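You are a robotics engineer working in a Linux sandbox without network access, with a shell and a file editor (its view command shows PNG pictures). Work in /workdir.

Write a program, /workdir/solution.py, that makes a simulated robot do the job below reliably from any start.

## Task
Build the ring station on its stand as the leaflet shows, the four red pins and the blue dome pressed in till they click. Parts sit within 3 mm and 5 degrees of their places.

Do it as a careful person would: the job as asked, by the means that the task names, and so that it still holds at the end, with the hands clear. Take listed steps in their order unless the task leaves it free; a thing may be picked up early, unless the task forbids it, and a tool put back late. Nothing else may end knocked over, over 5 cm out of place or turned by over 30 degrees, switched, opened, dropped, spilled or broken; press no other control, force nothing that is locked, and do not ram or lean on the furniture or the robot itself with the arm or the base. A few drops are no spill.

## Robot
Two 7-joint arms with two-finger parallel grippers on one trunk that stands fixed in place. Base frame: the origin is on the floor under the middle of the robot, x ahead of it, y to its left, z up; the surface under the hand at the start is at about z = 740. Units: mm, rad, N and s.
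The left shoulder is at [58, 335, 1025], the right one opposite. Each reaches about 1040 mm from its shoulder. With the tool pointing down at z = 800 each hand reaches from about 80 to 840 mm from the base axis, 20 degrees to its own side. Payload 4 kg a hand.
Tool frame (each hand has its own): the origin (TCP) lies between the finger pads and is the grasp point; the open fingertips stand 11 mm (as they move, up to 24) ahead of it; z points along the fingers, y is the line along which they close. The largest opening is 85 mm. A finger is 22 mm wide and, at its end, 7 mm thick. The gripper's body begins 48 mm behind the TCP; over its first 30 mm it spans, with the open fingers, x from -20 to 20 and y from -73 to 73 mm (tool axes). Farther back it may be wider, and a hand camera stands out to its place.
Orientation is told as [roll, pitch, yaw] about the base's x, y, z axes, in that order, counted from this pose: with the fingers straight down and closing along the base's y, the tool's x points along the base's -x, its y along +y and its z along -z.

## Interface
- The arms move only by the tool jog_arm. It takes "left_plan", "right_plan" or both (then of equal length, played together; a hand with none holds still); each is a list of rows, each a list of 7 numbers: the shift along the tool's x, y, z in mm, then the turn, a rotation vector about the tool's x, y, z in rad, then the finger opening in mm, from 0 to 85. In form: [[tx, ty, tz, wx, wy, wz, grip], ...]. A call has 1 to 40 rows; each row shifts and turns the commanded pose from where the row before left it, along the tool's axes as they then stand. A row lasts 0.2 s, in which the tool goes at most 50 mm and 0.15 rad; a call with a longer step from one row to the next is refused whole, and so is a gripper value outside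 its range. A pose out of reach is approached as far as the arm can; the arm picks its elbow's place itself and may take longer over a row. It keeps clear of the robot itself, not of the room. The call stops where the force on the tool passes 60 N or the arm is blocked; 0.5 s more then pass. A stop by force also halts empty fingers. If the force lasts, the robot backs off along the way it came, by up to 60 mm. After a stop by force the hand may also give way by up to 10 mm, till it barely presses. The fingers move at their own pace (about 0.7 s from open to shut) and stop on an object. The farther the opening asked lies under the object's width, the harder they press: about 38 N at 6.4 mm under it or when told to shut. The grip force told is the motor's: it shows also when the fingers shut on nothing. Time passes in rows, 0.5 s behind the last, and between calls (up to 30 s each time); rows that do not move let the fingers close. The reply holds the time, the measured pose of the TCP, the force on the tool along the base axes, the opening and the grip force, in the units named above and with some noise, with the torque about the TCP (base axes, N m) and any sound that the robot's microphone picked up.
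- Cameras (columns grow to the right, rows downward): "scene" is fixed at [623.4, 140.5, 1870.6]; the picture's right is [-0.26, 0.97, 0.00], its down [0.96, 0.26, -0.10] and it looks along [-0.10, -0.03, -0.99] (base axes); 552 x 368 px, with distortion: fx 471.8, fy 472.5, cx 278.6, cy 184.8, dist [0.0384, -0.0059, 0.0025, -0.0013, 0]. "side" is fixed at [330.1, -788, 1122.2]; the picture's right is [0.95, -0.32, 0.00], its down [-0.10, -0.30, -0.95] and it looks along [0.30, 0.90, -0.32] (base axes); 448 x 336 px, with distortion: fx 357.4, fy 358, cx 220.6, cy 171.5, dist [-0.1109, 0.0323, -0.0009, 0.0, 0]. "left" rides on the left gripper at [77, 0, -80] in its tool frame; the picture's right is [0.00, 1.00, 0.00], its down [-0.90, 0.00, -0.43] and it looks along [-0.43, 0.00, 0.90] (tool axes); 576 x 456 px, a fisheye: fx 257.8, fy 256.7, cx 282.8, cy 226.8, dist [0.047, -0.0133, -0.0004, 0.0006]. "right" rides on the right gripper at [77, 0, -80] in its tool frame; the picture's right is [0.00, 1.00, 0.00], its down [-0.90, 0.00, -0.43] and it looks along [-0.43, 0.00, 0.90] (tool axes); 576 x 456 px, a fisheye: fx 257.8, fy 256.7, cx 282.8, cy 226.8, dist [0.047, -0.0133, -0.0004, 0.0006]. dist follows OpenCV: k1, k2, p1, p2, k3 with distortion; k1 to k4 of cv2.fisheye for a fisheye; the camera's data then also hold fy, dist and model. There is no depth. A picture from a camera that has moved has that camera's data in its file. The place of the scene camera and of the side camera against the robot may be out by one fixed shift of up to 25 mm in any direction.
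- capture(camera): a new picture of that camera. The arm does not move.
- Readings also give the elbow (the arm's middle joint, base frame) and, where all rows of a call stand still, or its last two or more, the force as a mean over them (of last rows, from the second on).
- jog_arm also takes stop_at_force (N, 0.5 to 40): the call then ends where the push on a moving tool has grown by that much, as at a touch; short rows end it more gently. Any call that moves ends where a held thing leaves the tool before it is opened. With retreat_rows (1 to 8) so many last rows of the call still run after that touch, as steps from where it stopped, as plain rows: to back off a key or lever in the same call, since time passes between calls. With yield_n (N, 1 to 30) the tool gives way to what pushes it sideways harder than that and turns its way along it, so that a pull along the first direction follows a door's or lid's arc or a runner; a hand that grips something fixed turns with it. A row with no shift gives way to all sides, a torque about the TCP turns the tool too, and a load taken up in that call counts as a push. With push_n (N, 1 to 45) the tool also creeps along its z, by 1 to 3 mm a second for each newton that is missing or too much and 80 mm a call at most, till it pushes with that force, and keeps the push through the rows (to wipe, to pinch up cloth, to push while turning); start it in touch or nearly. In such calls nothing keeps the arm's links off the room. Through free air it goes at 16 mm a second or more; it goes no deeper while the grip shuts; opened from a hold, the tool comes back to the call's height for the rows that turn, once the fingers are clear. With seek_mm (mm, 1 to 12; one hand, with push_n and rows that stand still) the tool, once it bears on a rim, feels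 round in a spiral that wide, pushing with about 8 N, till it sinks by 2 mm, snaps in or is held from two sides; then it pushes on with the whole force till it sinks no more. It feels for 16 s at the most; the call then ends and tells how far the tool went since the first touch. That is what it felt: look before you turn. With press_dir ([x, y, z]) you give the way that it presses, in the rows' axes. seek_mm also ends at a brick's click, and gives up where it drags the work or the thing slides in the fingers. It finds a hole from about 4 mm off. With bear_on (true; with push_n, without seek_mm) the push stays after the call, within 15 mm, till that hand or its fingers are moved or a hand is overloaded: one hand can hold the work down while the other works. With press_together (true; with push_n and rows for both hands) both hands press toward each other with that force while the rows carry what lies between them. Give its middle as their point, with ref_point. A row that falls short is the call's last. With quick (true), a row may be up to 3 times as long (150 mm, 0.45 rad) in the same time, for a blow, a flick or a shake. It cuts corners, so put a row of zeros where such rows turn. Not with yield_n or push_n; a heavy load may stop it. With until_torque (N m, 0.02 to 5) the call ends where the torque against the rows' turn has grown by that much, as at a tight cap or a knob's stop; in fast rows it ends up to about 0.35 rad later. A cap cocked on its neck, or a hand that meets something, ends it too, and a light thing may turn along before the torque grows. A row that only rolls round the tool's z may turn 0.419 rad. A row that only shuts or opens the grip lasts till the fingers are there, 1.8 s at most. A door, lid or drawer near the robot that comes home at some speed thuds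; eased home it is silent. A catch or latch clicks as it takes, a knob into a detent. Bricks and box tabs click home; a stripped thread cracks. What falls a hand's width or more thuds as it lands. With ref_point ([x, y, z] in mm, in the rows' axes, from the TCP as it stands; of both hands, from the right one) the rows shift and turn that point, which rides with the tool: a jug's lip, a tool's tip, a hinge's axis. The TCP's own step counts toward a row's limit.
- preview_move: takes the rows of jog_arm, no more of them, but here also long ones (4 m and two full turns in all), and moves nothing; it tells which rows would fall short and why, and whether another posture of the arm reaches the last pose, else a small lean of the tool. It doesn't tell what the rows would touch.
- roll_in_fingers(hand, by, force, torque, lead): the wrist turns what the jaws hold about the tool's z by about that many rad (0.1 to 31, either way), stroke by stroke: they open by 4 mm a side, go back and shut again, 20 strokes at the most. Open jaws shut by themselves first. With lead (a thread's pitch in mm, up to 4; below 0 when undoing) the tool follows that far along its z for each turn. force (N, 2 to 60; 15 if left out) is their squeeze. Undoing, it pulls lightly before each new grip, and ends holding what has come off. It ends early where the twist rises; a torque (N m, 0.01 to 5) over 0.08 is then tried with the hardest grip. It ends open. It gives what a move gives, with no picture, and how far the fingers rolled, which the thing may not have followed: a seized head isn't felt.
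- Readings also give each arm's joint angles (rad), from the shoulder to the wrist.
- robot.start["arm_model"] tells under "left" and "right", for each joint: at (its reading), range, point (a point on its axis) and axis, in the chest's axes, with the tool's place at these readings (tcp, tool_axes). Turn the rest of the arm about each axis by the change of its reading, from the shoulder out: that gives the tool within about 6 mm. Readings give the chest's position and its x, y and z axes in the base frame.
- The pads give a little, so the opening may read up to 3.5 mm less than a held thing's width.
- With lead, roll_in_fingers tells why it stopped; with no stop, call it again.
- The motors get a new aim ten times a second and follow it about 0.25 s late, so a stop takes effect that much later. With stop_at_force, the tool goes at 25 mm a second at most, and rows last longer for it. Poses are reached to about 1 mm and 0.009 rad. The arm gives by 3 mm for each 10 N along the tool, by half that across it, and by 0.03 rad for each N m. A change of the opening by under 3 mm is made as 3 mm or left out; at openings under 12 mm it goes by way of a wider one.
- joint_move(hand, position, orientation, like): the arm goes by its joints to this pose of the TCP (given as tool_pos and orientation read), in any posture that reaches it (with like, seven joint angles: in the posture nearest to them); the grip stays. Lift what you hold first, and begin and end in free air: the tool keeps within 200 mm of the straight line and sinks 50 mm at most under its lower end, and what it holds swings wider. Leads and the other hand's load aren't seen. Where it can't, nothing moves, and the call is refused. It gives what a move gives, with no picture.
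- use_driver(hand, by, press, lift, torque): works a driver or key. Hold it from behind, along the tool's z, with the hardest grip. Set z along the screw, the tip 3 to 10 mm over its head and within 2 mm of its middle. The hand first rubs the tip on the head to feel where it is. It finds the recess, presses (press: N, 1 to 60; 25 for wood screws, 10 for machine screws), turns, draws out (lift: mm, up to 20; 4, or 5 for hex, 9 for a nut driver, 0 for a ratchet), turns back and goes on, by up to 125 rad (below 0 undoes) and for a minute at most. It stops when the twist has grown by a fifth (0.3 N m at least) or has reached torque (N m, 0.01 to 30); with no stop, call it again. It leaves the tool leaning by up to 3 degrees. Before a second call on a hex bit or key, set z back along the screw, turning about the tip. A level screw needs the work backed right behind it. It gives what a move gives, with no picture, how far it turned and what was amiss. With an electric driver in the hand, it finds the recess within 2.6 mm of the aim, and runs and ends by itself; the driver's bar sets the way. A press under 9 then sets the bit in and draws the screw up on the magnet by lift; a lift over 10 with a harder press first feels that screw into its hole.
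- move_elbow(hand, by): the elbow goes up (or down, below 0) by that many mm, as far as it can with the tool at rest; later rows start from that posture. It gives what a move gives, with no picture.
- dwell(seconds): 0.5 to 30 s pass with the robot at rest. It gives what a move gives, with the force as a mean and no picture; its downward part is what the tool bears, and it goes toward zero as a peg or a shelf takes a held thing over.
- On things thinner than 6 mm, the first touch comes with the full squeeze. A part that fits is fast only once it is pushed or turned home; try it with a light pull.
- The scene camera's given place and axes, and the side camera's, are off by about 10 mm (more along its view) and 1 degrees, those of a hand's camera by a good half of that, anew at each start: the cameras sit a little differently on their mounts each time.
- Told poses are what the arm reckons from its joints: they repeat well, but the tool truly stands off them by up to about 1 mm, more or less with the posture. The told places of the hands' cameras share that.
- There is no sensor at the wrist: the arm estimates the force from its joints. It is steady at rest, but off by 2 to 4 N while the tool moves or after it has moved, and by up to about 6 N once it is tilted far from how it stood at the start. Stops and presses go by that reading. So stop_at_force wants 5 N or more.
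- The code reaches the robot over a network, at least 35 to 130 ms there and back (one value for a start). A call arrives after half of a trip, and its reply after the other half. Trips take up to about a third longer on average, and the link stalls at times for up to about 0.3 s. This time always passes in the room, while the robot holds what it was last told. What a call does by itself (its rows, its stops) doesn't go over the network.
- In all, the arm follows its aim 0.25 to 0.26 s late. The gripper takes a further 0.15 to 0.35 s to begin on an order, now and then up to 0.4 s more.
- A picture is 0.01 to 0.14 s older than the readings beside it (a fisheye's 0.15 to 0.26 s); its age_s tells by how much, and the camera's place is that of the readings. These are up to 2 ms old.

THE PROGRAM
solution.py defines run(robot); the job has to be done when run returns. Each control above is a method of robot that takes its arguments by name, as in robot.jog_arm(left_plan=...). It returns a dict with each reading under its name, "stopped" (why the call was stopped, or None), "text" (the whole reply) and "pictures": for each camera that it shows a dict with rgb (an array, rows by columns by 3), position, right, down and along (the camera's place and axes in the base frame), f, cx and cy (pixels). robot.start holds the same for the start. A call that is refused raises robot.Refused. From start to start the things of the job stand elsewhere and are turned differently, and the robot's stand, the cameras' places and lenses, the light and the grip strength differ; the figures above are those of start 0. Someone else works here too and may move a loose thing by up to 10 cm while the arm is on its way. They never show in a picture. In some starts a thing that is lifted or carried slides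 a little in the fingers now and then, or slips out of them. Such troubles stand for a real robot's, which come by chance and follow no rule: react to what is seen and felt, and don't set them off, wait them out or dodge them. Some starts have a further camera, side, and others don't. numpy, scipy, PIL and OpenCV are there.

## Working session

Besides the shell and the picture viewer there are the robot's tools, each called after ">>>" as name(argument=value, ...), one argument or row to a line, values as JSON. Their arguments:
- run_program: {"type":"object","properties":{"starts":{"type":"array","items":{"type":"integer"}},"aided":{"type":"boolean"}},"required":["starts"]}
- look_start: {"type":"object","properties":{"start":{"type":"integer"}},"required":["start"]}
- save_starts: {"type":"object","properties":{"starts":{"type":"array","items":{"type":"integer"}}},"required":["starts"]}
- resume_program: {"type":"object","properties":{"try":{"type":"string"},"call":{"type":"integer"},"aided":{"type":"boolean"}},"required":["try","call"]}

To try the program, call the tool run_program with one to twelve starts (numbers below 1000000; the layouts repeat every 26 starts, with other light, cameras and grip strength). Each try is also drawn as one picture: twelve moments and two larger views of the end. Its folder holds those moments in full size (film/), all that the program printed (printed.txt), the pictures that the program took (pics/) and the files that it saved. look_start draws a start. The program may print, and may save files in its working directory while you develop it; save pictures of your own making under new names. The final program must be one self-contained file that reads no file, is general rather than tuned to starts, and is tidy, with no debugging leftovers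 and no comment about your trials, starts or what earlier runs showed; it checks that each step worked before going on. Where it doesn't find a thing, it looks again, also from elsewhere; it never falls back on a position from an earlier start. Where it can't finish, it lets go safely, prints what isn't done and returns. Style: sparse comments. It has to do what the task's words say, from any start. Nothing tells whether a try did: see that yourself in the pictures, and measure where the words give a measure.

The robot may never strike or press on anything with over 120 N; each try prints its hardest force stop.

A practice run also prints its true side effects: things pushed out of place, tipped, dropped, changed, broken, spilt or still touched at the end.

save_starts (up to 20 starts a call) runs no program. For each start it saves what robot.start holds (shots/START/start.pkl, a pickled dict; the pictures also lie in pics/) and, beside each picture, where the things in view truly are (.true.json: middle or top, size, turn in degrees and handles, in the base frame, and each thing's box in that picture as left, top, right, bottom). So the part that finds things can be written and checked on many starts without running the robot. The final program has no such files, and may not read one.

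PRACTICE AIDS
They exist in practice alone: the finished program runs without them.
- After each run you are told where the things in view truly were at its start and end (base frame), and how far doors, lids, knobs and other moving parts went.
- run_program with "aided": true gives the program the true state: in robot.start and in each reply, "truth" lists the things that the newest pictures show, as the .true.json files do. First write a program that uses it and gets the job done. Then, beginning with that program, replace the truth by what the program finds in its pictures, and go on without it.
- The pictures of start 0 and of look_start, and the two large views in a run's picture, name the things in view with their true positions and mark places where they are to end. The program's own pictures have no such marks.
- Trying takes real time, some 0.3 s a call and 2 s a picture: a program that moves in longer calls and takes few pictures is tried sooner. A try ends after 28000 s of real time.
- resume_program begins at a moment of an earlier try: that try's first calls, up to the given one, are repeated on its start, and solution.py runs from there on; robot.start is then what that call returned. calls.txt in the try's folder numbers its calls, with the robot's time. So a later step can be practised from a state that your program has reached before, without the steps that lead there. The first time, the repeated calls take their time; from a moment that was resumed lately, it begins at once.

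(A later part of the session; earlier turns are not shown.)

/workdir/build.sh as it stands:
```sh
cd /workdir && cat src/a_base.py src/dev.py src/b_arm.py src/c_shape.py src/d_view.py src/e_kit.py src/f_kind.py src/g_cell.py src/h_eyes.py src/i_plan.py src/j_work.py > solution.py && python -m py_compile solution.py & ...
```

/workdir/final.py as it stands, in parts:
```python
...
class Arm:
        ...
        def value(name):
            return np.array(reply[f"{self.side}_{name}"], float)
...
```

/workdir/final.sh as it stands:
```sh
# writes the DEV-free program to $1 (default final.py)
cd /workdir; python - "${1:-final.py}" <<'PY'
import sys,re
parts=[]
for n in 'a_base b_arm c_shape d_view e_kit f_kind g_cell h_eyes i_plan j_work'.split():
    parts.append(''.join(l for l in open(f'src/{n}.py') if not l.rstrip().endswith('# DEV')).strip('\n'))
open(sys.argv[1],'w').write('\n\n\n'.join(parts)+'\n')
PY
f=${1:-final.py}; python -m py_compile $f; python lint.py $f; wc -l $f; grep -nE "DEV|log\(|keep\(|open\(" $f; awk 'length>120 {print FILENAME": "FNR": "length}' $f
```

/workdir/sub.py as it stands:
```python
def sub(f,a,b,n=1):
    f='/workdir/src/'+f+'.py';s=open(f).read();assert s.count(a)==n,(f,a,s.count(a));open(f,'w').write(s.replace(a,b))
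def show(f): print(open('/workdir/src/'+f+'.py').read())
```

```bash
cd /workdir && sed -n 1430,1924p final.py
```

```text
Reach = collections.namedtuple("Reach", "cost arm grasp site turn tool opening")
Site = collections.namedtuple("Site", "pose grounds part place", defaults=[None, None])
STANDOFF = 55.0
# Extra opening, room round obstacles, and the cost of making do with these.
FITS = ((12, 5, 0.0), (8, 2, 1.0), (5, 1, 3.0))


class Planner(Stock):
    """Chooses hand and grasp, and a spot to set a part down where no grasp serves both ends."""

    def __init__(self, robot):
        super().__init__(robot)
        self.snags = collections.Counter()

    def grounds(self, without=None):
        things = [self.fixed, carry(self.bench, self.board), *self.built()]
        things += [part.skin for part in self.loose if part is not without]
        return [self.floor.plus(things, margin) for _, margin, _ in FITS]

    def reach_at(self, arm, kind, grasp, site, turn):
        """How well the hand can hold a part at that site; None if it can't."""
        T, best = site.pose @ turn @ grasp.pose, None
        to_other_hand = carry(T, [0 * Z, arm.chain.wrist]) - PARKED * [1, -arm.sign, 1]
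        if (np.linalg.norm(to_other_hand[:, :2], axis=1) < [240, 200]).any():
            return None
        for (play, _, cost), ground in zip(FITS, site.grounds):
            hand = np.vstack([body_points(grasp.width + play), body_points(grasp.width)[::5]])
            lift = max(0.0, 1.2 - ground.gap(carry(T, hand)))
            cost += 0.8 * lift
            if lift > (kind.leeway if site.part else 0.6) or best and best.cost < cost:
                continue
            tool = raised(T, lift)
            if not site.part or all(ground.gap(carry(tool, hand - back * Z)) > 1 for back in (6, 14, 25, 40, STANDOFF)):
                best = Reach(cost, arm, grasp, site, turn, tool, grasp.width + play)
            if best and best.cost < 1:
                break
        if not best:
            return None
        above = self.aloft(body_points(best.opening, kind, inv(grasp.pose)), best.tool)
        q = arm.chain.posture(best.tool)
        others = [above] + ([best.tool @ pose(-STANDOFF * Z)] if site.part else [])
        if q is None or any(arm.chain.posture(P) is None for P in others):
            return None
        strain = max(0, 25 - arm.chain.slack(above)) / 15 + 0.1 * abs(q[6]) + 2 * max(0, 0.55 - q[5])
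        snags = sum(max(0, self.snags[choice] - 1) for choice in (arm, grasp, site.part))
        return best._replace(cost=best.cost + strain + snags + 6 * T[2, 1] ** 2)

    def reach(self, arm, kind, grasp, sites, turns=None):
        """A good way to hold a part so at one of the sites; None if there is none."""
        options, best = [], None
        for site, turn in itertools.product(sites, turns or kind.turns):
            T = site.pose @ turn @ grasp.pose
            if T[2, 2] < -0.52 and abs(T[2, 1]) < 0.55 and arm.chain.slack(T) > 6:
                away = unit((T[:3, 3] - arm.chain.shoulder) * [1, 1, 0])
                options.append((6 * T[2, 1] ** 2 + 0.15 * (1 - T[:3, 0] @ away), site, turn))
        for least, site, turn in sorted(options, key=first):
            if best and best.cost < least + 0.3:
                break
            found = self.reach_at(arm, kind, grasp, site, turn)
            if found and (not best or found.cost < best.cost):
                best = found
        return best

    def vacant(self, kind):
        """The places of this kind that are still empty, as the part stands there when it is let go."""
        grounds = self.grounds()
        return [Site(raised(self.stand @ place, kind.proud), grounds, place=place) for place in self.open_places(kind)]

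    def count_seated(self, kind):
        """Counts those parts as placed that were found sitting on a place."""
        for part, site in itertools.product(list(self.loose), self.vacant(kind)):
            offs = [offset(site.pose @ turn, part.pose) for turn in kind.turns if part.kind is kind]
            if any(np.hypot(*off[:2]) < 3 and -kind.proud - 3 < off[2] < 4 and np.linalg.norm(off[3:5]) < 0.08
                   and abs(off[5]) < (0.06 if kind.order <= 4 else 0.25) for off in offs):
                part.pose = site.place
                self.loose.remove(part)
                self.placed.append(part)

    def spare_sites(self, kind, without=None):
        """Flat, free spots within easy reach, each with the part turned in all ways."""
        grounds, spots = self.grounds(without), []
        disc = np.vstack([polar(r, np.arange(40) * TURN / 40) for r in np.arange(0, kind.reach + 28, 7)])
        for x, y in itertools.product(range(340, 620, 30), range(-330, 331, 30)):
            under = grounds[0].under(disc + [x, y, 0])
            if np.ptp(under) < 0.5 and (disc[:, 0] + x).min() > self.stand[0, 3] + TABLE_SPAN[0, 0] + 30:
                spots.append(np.array([x, y, under[0]]))
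        chosen = []
        for spot in sorted(spots, key=lambda spot: np.linalg.norm((spot[:2] - [460, 0]) * [2, 1])):
            if all(np.linalg.norm(spot - other) > 110 for other in chosen):
                chosen.append(spot)
        return [[Site(pose(spot, rot(yaw * Z)) @ kind.lying, grounds) for yaw in kind.yaws[::4]]
                for spot in chosen[:4]]

    def handover(self, kind, taken, ends, spots):
        """Where to set down a part, held as in `taken`, so that it can go on to one of the ends."""
        for sites in spots:
            downs = list(filter(None, (self.reach(taken.arm, kind, taken.grasp, [site]) for site in sites)))
            for end in ends:
                ups = [(self.reach(end.arm, kind, end.grasp, [down.site._replace(part=True)]), down) for down in downs]
                costs = [(up.cost + down.cost + end.cost + end.grasp.cost, down) for up, down in ups if up]
                if costs:
                    return min(costs, key=first)
        return None

    def reaches(self, kind, sites, grasps):
        """The best few ways to hold a part at one of the sites."""
        found = []
        for grasp, arm in itertools.product(grasps, self.arms):
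            if len(found) < 6 or grasp.cost < found[-1].cost + found[-1].grasp.cost:
                found += filter(None, [self.reach(arm, kind, grasp, sites)])
                found = sorted(found, key=lambda reach: reach.cost + reach.grasp.cost)[:6]
        return found

    def lay(self, arm, kind, grasp, spots, limit=4.0):
        """Where to set a held part down, as nearly the way it should lie as the hand allows."""
        end = self.reach(arm, kind, grasp, sum(spots, []))
        if end:
            return end
        turned = [hand_pose(0 * Z) @ spin(pitch * Y) @ spin(roll * X) @ inv(grasp.pose)
                  for pitch in np.linspace(-1, 1, 11) for roll in (0, -0.25, 0.25, -0.5, 0.5)]
        for T in sorted((T for T in turned if kind.tilt(T) < limit), key=kind.tilt):
            skin = carry(T, kind.shape.skin)
            T = pose(-np.r_[skin[:, :2].mean(0), skin[:, 2].min()]) @ T
            sites = [site._replace(pose=pose(site.pose[:3, 3] - kind.lying[:3, 3], rot(yaw * Z)) @ T)
                     for site, *_ in spots[:2] for yaw in np.arange(12 if kind.order <= 4 else 8) * 2.4]
            end = self.reach(arm, kind, grasp, sites, kind.turns[:1])
            if end:
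                return end._replace(cost=end.cost + 1 + 4 * kind.tilt(T))
        return None

    def rescue(self, site):
        """A plan for a part that no ordinary grasp serves: any hold, then as good a way to lay it down."""
        kind, spots, plans = site.part.kind, self.spare_sites(site.part.kind, site.part), []

        def promise(grasp):
            return 3 * max(0, np.arccos(-grasp.pose[2, 2]) - 1) * (kind.paint != RED)

        picks = filter(None, (self.reach(arm, kind, grasp, [site]) for grasp in kind.rescues for arm in self.arms))
        for pick in sorted(picks, key=lambda pick: pick.cost + pick.grasp.cost + promise(pick.grasp))[:8]:
            end = self.lay(pick.arm, kind, pick.grasp, spots, 4.0 if self.at_stand(site.part) else 2.0)
            if end:
                above = carry(end.site.pose, kind.shape.skin)[:, 2].max() - carry(end.tool, 20 * Z)[2]
                plans.append((5 + pick.cost + pick.grasp.cost + end.cost + max(0, above) / 25, pick, end))
        return plans

    def unstack(self):
        """Marks the drum, or else the cross, to be lifted off again, as it bars the way to a fallen part."""
        if not self.placed or self.placed[-1].kind not in self.kinds[3:5]:
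            return False
        top = self.placed.pop()
        self.loose.insert(0, Part(top.kind, self.stand @ top.pose, LODGED))
        return True

    def plan(self, kind):
        """A pick, and where that part is to go: its place, or a spot to take it anew."""
        strays = [part for part in self.loose if part.spread is LODGED and (self.at_stand(part) or part.kind is kind)]
        sites = [Site(part.pose, self.grounds(part), part)
                 for part in strays[:1] or [part for part in self.loose if part.kind is kind]]
        if not sites:
            raise Trouble(f"no {kind.name} is to be seen")
        due, kind = kind, sites[0].part.kind
        vacant, plans = self.vacant(kind), []
        exact = [grasp for grasp in kind.grasps if not grasp.makeshift]
        for grasp, arm in itertools.product(exact if kind is due and len(strays) < 2 else [], self.arms):
            if plans and min(plans, key=first)[0] < grasp.cost + 0.3:
                break
            pick = self.reach(arm, kind, grasp, sites)
            end = pick and self.reach(arm, kind, grasp, vacant)
            if end:
                plans.append((grasp.cost + pick.cost + end.cost, pick, end))
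        if not plans or min(plans, key=first)[0] > 6:
            ends = self.reaches(kind, vacant, exact)
            for pick in self.reaches(kind, sites, kind.grasps):
                way = self.handover(kind, pick, ends, self.spare_sites(kind, pick.site.part))
                if way:
                    plans.append((3 + pick.cost + pick.grasp.cost + way[0], pick, way[1]))
                    break
        for site in sites:
            plans = plans or self.rescue(site)
        if not plans and self.at_stand(sites[0].part) and self.unstack():
            return self.plan(due)
        if not plans:
            self.doubt(sites[0].part)
            raise Trouble(f"found no way to take the {kind.name}")
        cost, pick, end = min(plans, key=first)
        return pick, end


# ---------------------------------------------------------------- handling

# How far a held part may be from where it was gripped, along and about the tool's axes.
GRIPPED, SLID = (1.5, 0.5, 1.0, 0.006, 0.03, 0.015), (6, 0.5, 5, 0.008, 0.25, 0.08)
HARDEST_PRESS = 36
TRIES_PER_PART = 18


def in_hand(view, kind, gripped):
    """Fit of a held part, and whether it has slid in the fingers."""
    axes, guess = view.tool[:3, :3], view.tool @ gripped
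    pads = view.tool @ pose(16 * Z)
    moves = np.block([[axes, np.cross(axes.T, guess[:3, 3] - pads[:3, 3]).T], [np.zeros((3, 3)), axes]])
    tight, wide = (moves @ np.diag(np.square(spread)) @ moves.T for spread in (GRIPPED, SLID))
    starts = [pads @ pose([x, 0, z], rot(pitch * Y)) @ inv(pads) @ guess
              for x, z, pitch in itertools.product((0, -5, 5), (0, 5), (0, -0.2, 0.2, -0.45, 0.45))]
    if kind.clicks:  # The tilt of a pin or the dome does not show from here, only how far it has sunk.
        wide, starts = tight + np.diag([0, 0, 25, 0, 0, 0]), [raised(guess, -depth) for depth in (0, 4, 8)]

    def weighed(spread, reaches, start):
        prior = np.linalg.inv(spread)
        fit = Fit([view], kind.shape, guess, prior, reaches, start)
        away = offset(guess, fit.pose)
        return fit.score - 0.02 * away @ prior @ away, fit

    merit, fit = weighed(tight, (6, 4, 3), guess)
    rival, slid = max((weighed(wide, (8, 5, 3), start) for start in starts), key=first)
    places = [view.project(carry(T, kind.shape.skin)) for T in (fit.pose, slid.pose)]
    apart = np.percentile(np.linalg.norm(places[0] - places[1], axis=1), 90)
    return (slid, True) if rival > merit + 0.07 and apart > 1.2 else (fit, False)


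class Builder(Planner):
    def feel(self, arm, T, force=8, step=1.5):
        """Goes slowly to T, but not against that force; returns by how much the hand fell short."""
        way = unit(offset(arm.aim, T)[:3])
        if arm.line(T, step, stop_at_force=force) and offset(arm.at, T)[:3] @ way > 2:
            arm.pause()
        return offset(arm.at, T)[:3] @ way

    def take(self, pick):
        arm, part, kind = pick.arm, pick.site.part, pick.site.part.kind
        self.make_way(arm)
        arm.fingers(pick.opening)
        self.travel(arm, pick.tool @ pose(-STANDOFF * Z))
        before, view = part.pose, self.snap(arm)
        self.hide_behind(view)
        self.track(view)
        barely_moved = np.abs(part.skin - carry(before, kind.shape.skin)).max() < 2
        pick = (self.reach_at(arm, kind, pick.grasp, Site(part.pose, self.grounds(part), part), pick.turn)
                or barely_moved and pick._replace(tool=part.pose @ inv(before) @ pick.tool))
        if part not in self.loose or not pick:
            raise Trouble(f"the {kind.name} does not lie as expected")
        arm.fingers(pick.opening)
        near = pick.tool @ pose((-STANDOFF if part.spread is LODGED else -22) * Z)
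        if not arm.line(near) or self.feel(arm, pick.tool, step=2) > 3:
            arm.line(pick.tool @ pose(-STANDOFF * Z), 10)
            self.doubt(part)
            raise Trouble(f"the fingers met something at the {kind.name}")
        arm.fingers(0)
        grasp = pick.grasp
        least, most = (1, grasp.width + 4) if grasp.makeshift else (grasp.width - 4, grasp.width + 2.5)
        if not least < arm.opening < most:
            self.let_go(arm, pick.opening)
            self.doubt(part)
            raise Trouble(f"the fingers did not get hold of the {kind.name}")
        self.loose.remove(part)
        astray = (inv(arm.at) @ part.pose @ pick.turn @ grasp.pose)[:3, 3]
        arm.part, arm.grasp = part, grasp
        arm.held = arm.gripped = pose(astray * [1, 0, 1]) @ inv(grasp.pose)
        if part.spread is LODGED and self.at_stand(part):
            self.work_loose(arm, pick.opening)
        self.chart()

    def work_loose(self, arm, opening):
        """Draws the held part out from under whatever overhangs it, and lifts it gently."""
        skin, hand = arm.part.skin[::2], carry(arm.aim, body_points(arm.opening))
        roof, stand = self.floor.plus(self.built(), 2), self.floor.plus([self.fixed], 0)
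        both = stand.plus(self.built(), 0)

        def frees(shift):
            way = shift * np.array([[0.3], [0.6], [1]]) if shift.any() else []
            return (roof.gap(skin + shift) > -14
                    and all(both.gap(hand + v) > 0 and stand.gap(skin + v) > -4 for v in way))

        shifts = [0 * X] + [polar(far, angle, 1) for far in range(6, 50, 4) for angle in np.arange(24) * TURN / 24]
        shift = next(filter(frees, shifts), shifts[0])
        caught = shift.any() and self.feel(arm, pose(shift) @ arm.aim, 6) > 4
        if caught or self.feel(arm, raised(arm.aim, 50), 7, 3) > 6:
            kind = arm.part.kind
            self.lose(carry(arm.at @ arm.held, kind.middle))
            self.let_go(arm, opening)
            raise Trouble(f"the {kind.name} is caught on the stand")

    def let_go(self, arm, opening, way=Z):
        arm.fingers(opening)
        arm.part = None
        arm.line(arm.chain.drawn_in(pose(40 * way) @ arm.aim), 20)

    def sight(self, arm):
        """Takes a picture and measures from it how the part sits in the hand."""
        view, kind = self.snap(arm), arm.part.kind
        arm.mind_load()
        fit, slid = in_hand(view, kind, arm.gripped)
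        if fit.score < 0.3:
            raise Trouble(f"the {kind.name} is not in the hand as expected")
        arm.held = inv(view.tool) @ fit.pose
        if slid:
            arm.gripped = arm.held
        view.cover(carry(fit.pose, kind.shape.skin))
        return view

    def line_up(self, arm, place, height):
        """Brings the held part over its place by sight; returns the aim at which it would be home."""
        for step in range(4):
            view = self.sight(arm)
            self.hide_behind(view)
            home = self.stand_in([view]) @ place @ inv(arm.held)
            miss = offset(view.tool @ arm.held, home @ arm.held)
            home = nudged(arm.aim, offset(view.tool, home))
            near = step and np.linalg.norm(miss[:2]) < 0.8 and np.linalg.norm(miss[3:]) < 0.02
            if not arm.through(*(raised(home, height + above) for above in ((2.5,) if near else (10, 7, 4.5)))):
                raise Trouble(f"could not bring the {arm.part.kind.name} over its place")
            if near:
                break
        return home

    def wiggle(self, arm, radius):
        """Presses down lightly while the hand goes round in a small spiral."""
        share = np.linspace(0, 1, 22)
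        steps = np.diff(polar(radius * np.minimum(1.4 * share, 6 - 6 * share).clip(0, 1), 2.5 * TURN * share), axis=0)
        axes = arm.aim[:3, :3]
        arm.jog([[*(step @ axes), 0, 0, 0, arm.grip] for step in steps], push_n=10, press_dir=(-Z @ axes).tolist())
        arm.aim = raised(arm.aim, arm.at[2, 3] - arm.aim[2, 3])
        arm.mind_load()

    def install(self, end):
        arm, part, kind = end.arm, end.arm.part, end.arm.part.kind
        place = end.site.place
        self.travel(arm, raised(self.stand @ place @ end.turn @ inv(arm.held), kind.entry + 14))
        beyond, leeway = (7, 5) if kind.proud else (1, 3)
        for attempt in range(3):
            home = self.line_up(arm, place @ end.turn, kind.entry)
            high = self.feel(arm, raised(home, kind.proud - beyond), 12 - 4 * bool(kind.proud)) - beyond
            if high < -leeway:
                arm.line(raised(home, kind.entry + 10), 5)
                raise Trouble(f"the {kind.name} went past its hole")
            if high > leeway:
                self.wiggle(arm, 0.8 + 0.6 * attempt)
            if arm.at[2, 3] < home[2, 3] + kind.proud + leeway:
                break
            arm.line(raised(home, kind.entry + 10), 5)
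        else:
            raise Trouble(f"the {kind.name} did not go onto its place")
        arm.line(raised(arm.aim, max(0, arm.at[2, 3] - arm.aim[2, 3] - 1)))
        self.let_go(arm, end.opening)
        part.pose = place
        self.placed.append(part)
        if not kind.proud and not self.sits(arm, part):
            self.doubt(part)
            raise Trouble(f"the {kind.name} does not sit on its place")

    def sits(self, arm, part):
        """Does a picture show the part on its place?"""
        view = self.snap(arm)
        self.hide_behind(view, part)
        bare = view.depth
        self.hide_behind(view)
        seat = self.stand_in([view], part) @ part.pose
        view.depth = bare
        fit = Fit([view], part.kind.shape, seat, (0.5, 0.5, 5, 0.03, 0.03, 0.02), (10, 6, 3))
        off = offset(seat, fit.pose)
        return fit.score > 0.38 and off[2] < 4.5 + 2 * part.kind.clicks and np.linalg.norm(off[3:5]) < 0.06

    def pressing_pose(self, top, again):
        """The hand that can press most nearly upright there, and its pose with the shut fingertips on that point."""
        options = []
        for arm, lean in itertools.product(self.arms, (0, 0.1, 0.2, 0.3, 0.45)):
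            away = unit((top - arm.chain.shoulder) * [1, 1, 0])
            T = hand_pose(top, heading(-away) + np.pi / 2 * (again % 2) * (lean == 0), lean * np.cross(away, Z))
            T = T @ pose([10 * (lean > 0), 0, -fingertip(0)])
            if arm.chain.slack(T) > 20 and arm.chain.posture(raised(T, 30)) is not None:
                cost = lean + np.linalg.norm(arm.aim[:3, 3] - top) / 3000 + 0.1 * self.snags["press", arm]
                options.append((cost, arm, T))
        if not options:
            raise Trouble("no hand reaches the spot to press on")
        return min(options, key=first)[1:]

    def press(self, part):
        """Presses the part home till it clicks. The arm's give is steered out, as a push askew would jam it."""
        top = np.r_[part.pose[:2, 3], part.skin[:, 2].max()]
        again, spot = self.snags["press"], carry(self.stand, top)
        arm, T = self.pressing_pose(spot, again)
        self.snags.update(["press", ("press", arm)])
        self.make_way(arm)
        T = pose(carry(self.stand, top) - spot) @ T
        arm.fingers(0)
        self.travel(arm, raised(T, part.kind.proud + 9))
        arm.pause()
        free = arm.force[2]
        for _ in range(30):
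            arm.shift(-1.2 * offset(T, arm.at)[:3] * [1, 1, 0] - 2.5 * Z, step=2, rest=1)
            high, force = offset(T, arm.at)[2], arm.force[2] - free
            part.fast |= high < 5 and ("snap" in arm.text or "click" in arm.text)
            if force > (14 if part.fast else HARDEST_PRESS) or high < -5:
                break
        part.fast |= abs(high) < 2 and force > HARDEST_PRESS and again > 1
        arm.line(raised(T, high + 2), 8)
        arm.line(raised(T, 30))
        if not part.fast:
            if high < -5 or again > 2:
                self.doubt(part)
            raise Trouble(f"the {part.kind.name} did not click")

    def set_down(self, end, unsure):
        """Lays the held part on a spare spot; `unsure` if it is not known how it will lie."""
        arm, part = end.arm, end.arm.part
        lying = end.site.pose @ end.turn
        self.travel(arm, raised(lying @ inv(arm.held), 25))
        if not unsure:
            self.sight(arm)
            arm.line(raised(lying @ inv(arm.held), 10))
        self.feel(arm, raised(lying @ inv(arm.held), -0.5))
        high_up = self.floor.gap(carry(arm.aim, body_points(80))) > 25
        self.let_go(arm, 80 if high_up else end.opening + 4, -arm.aim[:3, 2])
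        if unsure:
            self.lose(carry(lying, part.kind.middle) * [1, 1, 0] + (self.bench[2, 3] + BOARD) * Z)
        else:
            part.pose, part.spread = lying, FLAT
            self.loose.append(part)
            view = self.snap(arm)
            self.track(view)

    def recover(self):
        """After a mishap: lifts the hands clear and frees them."""
        for arm in self.arms:
            arm.pause(1)
            if arm.part and arm.opening < 1:
                self.lose(carry(arm.at @ arm.held, arm.part.kind.middle) * [1, 1, 0] + self.bench[2, 3] * Z)
                arm.part = None
            arm.line(arm.chain.drawn_in(self.lifted(arm)), 15)
            if arm.part:
                end = self.lay(arm, arm.part.kind, arm.grasp, self.spare_sites(arm.part.kind))
                if not end:
                    raise Trouble(f"found no spot to lay the {arm.part.kind.name} down")
                self.set_down(end, True)

    def advance(self, kind, again):
        """One move toward having all parts of this kind in place."""
        if self.gone or self.missing(kind) and (again > 3 or not any(part.kind is kind for part in self.loose)):
            self.search(kind, again)
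            self.count_seated(kind)
        unpressed = [part for part in self.placed if not part.fast]
        if unpressed:
            self.press(unpressed[0])
        elif self.vacant(kind):
            pick, end = self.plan(kind)
            self.snags.update([pick.arm, pick.grasp, pick.site.part])
            self.take(pick)
            if end.site.place is not None:
                self.install(end)
            else:
                self.set_down(end, pick.grasp.makeshift)

    def lacking(self):
        """A kind for each part that is not yet in place, in the order of the steps."""
        return [kind for kind in self.kinds
                for _ in range(kind.count - sum(part.kind is kind and part.fast for part in self.placed))]

    def build(self):
        self.survey()
        fewest, tries, trouble = len(self.lacking()), 0, None
        while self.lacking():
            before = self.lacking()
            if tries > TRIES_PER_PART:
                raise trouble or Trouble(f"the {before[0].name} could not be brought to its place")
            try:
                if trouble:
                    self.recover()
                trouble = None
                self.advance(before[0], tries)
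            except Trouble as mishap:
                trouble = mishap
            tries += 1
            if self.lacking() != before:
                self.snags.clear()
            if len(self.lacking()) < fewest:
                fewest, tries = len(self.lacking()), 0

    def withdraw(self):
        """Lays down whatever is held and takes the hands out of the way."""
        for step in (self.recover, *(functools.partial(self.park, arm) for arm in self.arms)):
            try:
                step()
            except Trouble as trouble:
                print("while clearing the hands:", trouble)


def run(robot):
    builder = Builder(robot)
    try:
        builder.build()
    except Trouble as trouble:
        left = [f"{count} x {kind.name}" for kind, count in collections.Counter(builder.lacking()).items()]
        print(f"Stopped, as {trouble}. Not in place: {', '.join(left)}.")
    if builder.bench is not None:
        builder.withdraw()
```

```bash
cd /workdir && grep -n "squeeze" src/*.py | cut -c1-200; grep -n "cost, pick, end" -A3 src/i_plan.py | cut -c1-220; cat src/dev.py
```

```text
src/b_arm.py:80:        self.opening, self.squeeze = float(value("opening")), float(value("gripper_force"))
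src/j_work.py:66:        log(' took', offset(before, part.pose)[:3], 'opening', arm.opening, arm.squeeze, arm.force, v=2)  # DEV
174:                plans.append((grasp.cost + pick.cost + end.cost, pick, end))
175-        if not plans or min(plans, key=first)[0] > 6:
176-            ends = self.reaches(kind, vacant, exact)
177-            for pick in self.reaches(kind, sites, kind.grasps):
--
189:        cost, pick, end = min(plans, key=first)
190-        log('plan', kind.name, pick.arm.side, 'cost', cost, 'g', (kind.grasps + kind.rescues).index(pick.grasp), 'from', pick.tool[:3, 3], pick.tool[:3, 2], pick.opening, 'to', end.tool[:3, 3], end.tool[:3, 2], 'tilt
191-        return pick, end
192-
VERBOSE, LOGFILE, SHOTS = 1, open('log.txt', 'w'), []  # DEV
def log(*a, v=0):  # DEV
    a = [np.round(x, 2).tolist() if isinstance(x, (np.ndarray, float, np.floating)) else x for x in a]  # DEV
    print('%.0f' % Arm.clock, *a, file=LOGFILE, flush=True)  # DEV
def keep(tag, view, items):  # DEV
    if tag:  # DEV
        im = (255 * (np.clip(view.rgb, 0, 255) / 255) ** 0.7).astype(np.uint8)[..., ::-1]  # DEV
        SHOTS.append(['k%03d_%s_%.0f.jpg' % (len(SHOTS), tag, Arm.clock), cv2.resize(im, None, fx=2, fy=2, interpolation=cv2.INTER_CUBIC)])  # DEV
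    name, im = SHOTS[-1]  # DEV
    for shape, T in items:  # DEV
        e = view.edges(shape, T, 3)  # DEV
        for p, h in zip((view.project(carry(T, e[4])) + .5) * 2 - .5, (e[2] * np.exp(-.5 * (e[1] / .9) ** 2)).max(1)) if e else []:  # DEV
            cv2.circle(im, (int(p[0] * 16), int(p[1] * 16)), 10, (0, 255, 0) if h > .4 else (255, 0, 255), -1, cv2.LINE_AA, 4)  # DEV
    cv2.imwrite(name, im, [1, 90])  # DEV
    if len(SHOTS) > 1: SHOTS[-2][1] = None  # DEV
import pickle, glob  # DEV
def checkpoint(b):  # DEV
    b.arms[0].pause()  # DEV
    ki = b.kinds.index  # DEV
    d = dict(t=Arm.clock, start={k: v for k, v in b.robot.start.items() if k in ('arm_model', 'chest position')}, bench=b.bench, slid=b.slid, gone=b.gone,  # DEV
             loose=[(ki(p.kind), p.pose, [FLAT, TIPPED, LODGED].index(p.spread) + 10) for p in b.loose], placed=[(ki(p.kind), p.pose) for p in b.placed], fast=[p.fast for p in b.placed],  # DEV
             arms=[dict(mount=a.mount, stand=a.stand, balance=a.balance, aim=a.aim, grip=a.grip) for a in b.arms], at=b.arms[0].at)  # DEV
    pickle.dump(d, open('ck_%.1f.pkl' % Arm.clock, 'wb'))  # DEV
def resumed(robot):  # DEV
    t = robot.start.get('t', 0)  # DEV
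    if t < 1: return None  # DEV
    d = pickle.load(open(open('/workdir/resume.txt').read().strip(), 'rb'))  # DEV
    robot.start.update(d['start'])  # DEV
    b = Builder(robot); b.settle_on(d['bench']); b.slid, b.gone = d['slid'], d['gone']  # DEV
    b.loose = [Part(b.kinds[k], T, [FLAT, TIPPED, LODGED][f - 10] if f > 1 else FLAT if f else TIPPED) for k, T, f in d['loose']]; b.placed = [Part(b.kinds[k], T) for k, T in d['placed']]  # DEV
    for p, f in zip(b.placed, d.get('fast', [True] * 20)): p.fast = f  # DEV
    for a, s in zip(b.arms, d['arms']): a.__dict__.update(s)  # DEV
    b.chart(); b.survey = lambda: None; return b  # DEV
def checkviews(b, views, point):  # DEV
    ki = b.kinds.index; rep = b.robot.capture(camera='scene'); log('truth', [(t['name'], t['centre'], t.get('yaw'), t.get('tilt')) for t in rep.get('truth', []) if any(k.name.split()[-1] in t['name'] for k in b.wanted()) and np.linalg.norm(np.array(t['centre'][:2]) - point[:2]) < 250 and not any(np.linalg.norm(np.array(t['centre']) - m) < 7 for m in [p.middle for p in b.loose] + [carry(b.stand, p.middle) for p in b.placed])])  # DEV
    vs = [dict(pose=v.pose, rgb=np.float16(v.rgb), focal=v.focal, centre=v.centre, lens=v.lens, balance=v.balance, size=v.size, depth=np.float16(v.depth), fresh=np.uint8(v.fresh)) for v in views]  # DEV
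    pickle.dump(dict(views=vs, point=point, bench=b.bench, slid=b.slid, truth=rep.get('truth'), wanted=[ki(k) for k in b.wanted()], loose=[(ki(p.kind), p.pose) for p in b.loose], placed=[(ki(p.kind), p.pose) for p in b.placed]), open('rum_%.0f.pkl' % Arm.clock, 'wb'))  # DEV
def dev_drop(b, arm, T):  # DEV
    import json  # DEV
    if not hasattr(b, 'rng'): b.rng, b.drops = np.random.default_rng(int(1000 * abs(arm.at[0, 3]) + Arm.clock * 10)), json.load(open('/workdir/drops.json'))  # DEV
    kind = arm.part.kind  # DEV
    if b.rng.random() > b.drops.get(kind.name, 0) or len(b.placed) in b.__dict__.setdefault('dropped', set()): return  # DEV
    b.dropped.add(len(b.placed)); d = offset(arm.aim, T); way = unit(d[:3] * [1, 1, 0]); back = max(0, b.rng.uniform(*b.drops.get('back', (-30, 170)))); back = min(back, np.linalg.norm(d[:2]))  # DEV
    P = nudged(arm.aim, d * (1 - back / np.linalg.norm(d[:2]))) if back else T  # DEV
    if back: P = b.aloft(arm.body(), pose(-40 * way) @ P)  # DEV
    if arm.chain.posture(b.aloft(arm.body(), P)) is None: return  # DEV
    b.travel(arm, P); v = way * b.rng.uniform(*b.drops.get('v', (3, 18))) * (back > 0)  # DEV
    if back: arm.line(b.aloft(arm.body(), pose(40 * way) @ P) if 0 else raised(P, b.aloft(arm.body(), pose(4 * v) @ P)[2, 3] - P[2, 3]))  # DEV
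    arm.grip = arm.opening + 16; part, arm.part = arm.part, None; arm.follow([pose(v * (i + 1)) @ arm.aim for i in range(4)])  # DEV
    at = arm.at.copy(); arm.pause(1); arm.line(arm.chain.drawn_in(raised(arm.aim, 50))); arm.fingers(0); b.lose(carry(at @ arm.held, kind.middle) * [1, 1, 0] + b.bench[2, 3] * Z)  # DEV
    raise Trouble('DEV drop of %s back %.0f' % (kind.name, back))  # DEV
```

```bash
cd /workdir && python - <<'E'
import sys;sys.path.insert(0,'/workdir')
from sub import sub
sub('b_arm', '''        self.opening, self.squeeze = float(value("opening")), float(value("gripper_force"))
''', '''        self.opening = float(value("opening"))
''')
sub('j_work', "arm.opening, arm.squeeze, arm.force", "arm.opening, arm.force")
sub('i_plan', "        cost, pick, end = min(plans, key=first)\n", "        _, pick, end = min(plans, key=first)\n")
sub('i_plan', "pick.arm.side, 'cost', cost, 'g'", "pick.arm.side, 'cost', _, 'g'")
E
sh build.sh; sh final.sh; cp -r src src_bak_ctx6; cat st.sh
```

```text
2014 solution.py
once: ['run']
unused shifted_poses {'row'}
1924 final.py
407:        red, green, blue = np.log(sample(self.rgb, pixels) + 8).T
# usage: st.sh NNN -> short story of each run of that batch
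cd /workdir; for r in runs/$1_*; do echo "== $r $(tail -1 $r/log.txt | cut -d' ' -f1)s clicks $(grep -c 'press.*True' $r/log.txt) takes $(grep -c took $r/log.txt)"; grep -E "${2:-TROUBLE|rummage|truth|seated|refused|failed|wiggle|slid}" $r/log.txt | sed -E 's/([0-9]\.[0-9])[0-9]([],])/\1\2/g; s/, / /g; s/\.0([] ])/\1/g' | cut -c1-${W:-150}; done
```

```bash
cd /workdir && sh final.sh solution.py && md5sum solution.py
```

```text
once: ['run']
unused shifted_poses {'row'}
1924 solution.py
407:        red, green, blue = np.log(sample(self.rgb, pixels) + 8).T
169405909c8d01b7223a57c25c0ff3d2  solution.py
```

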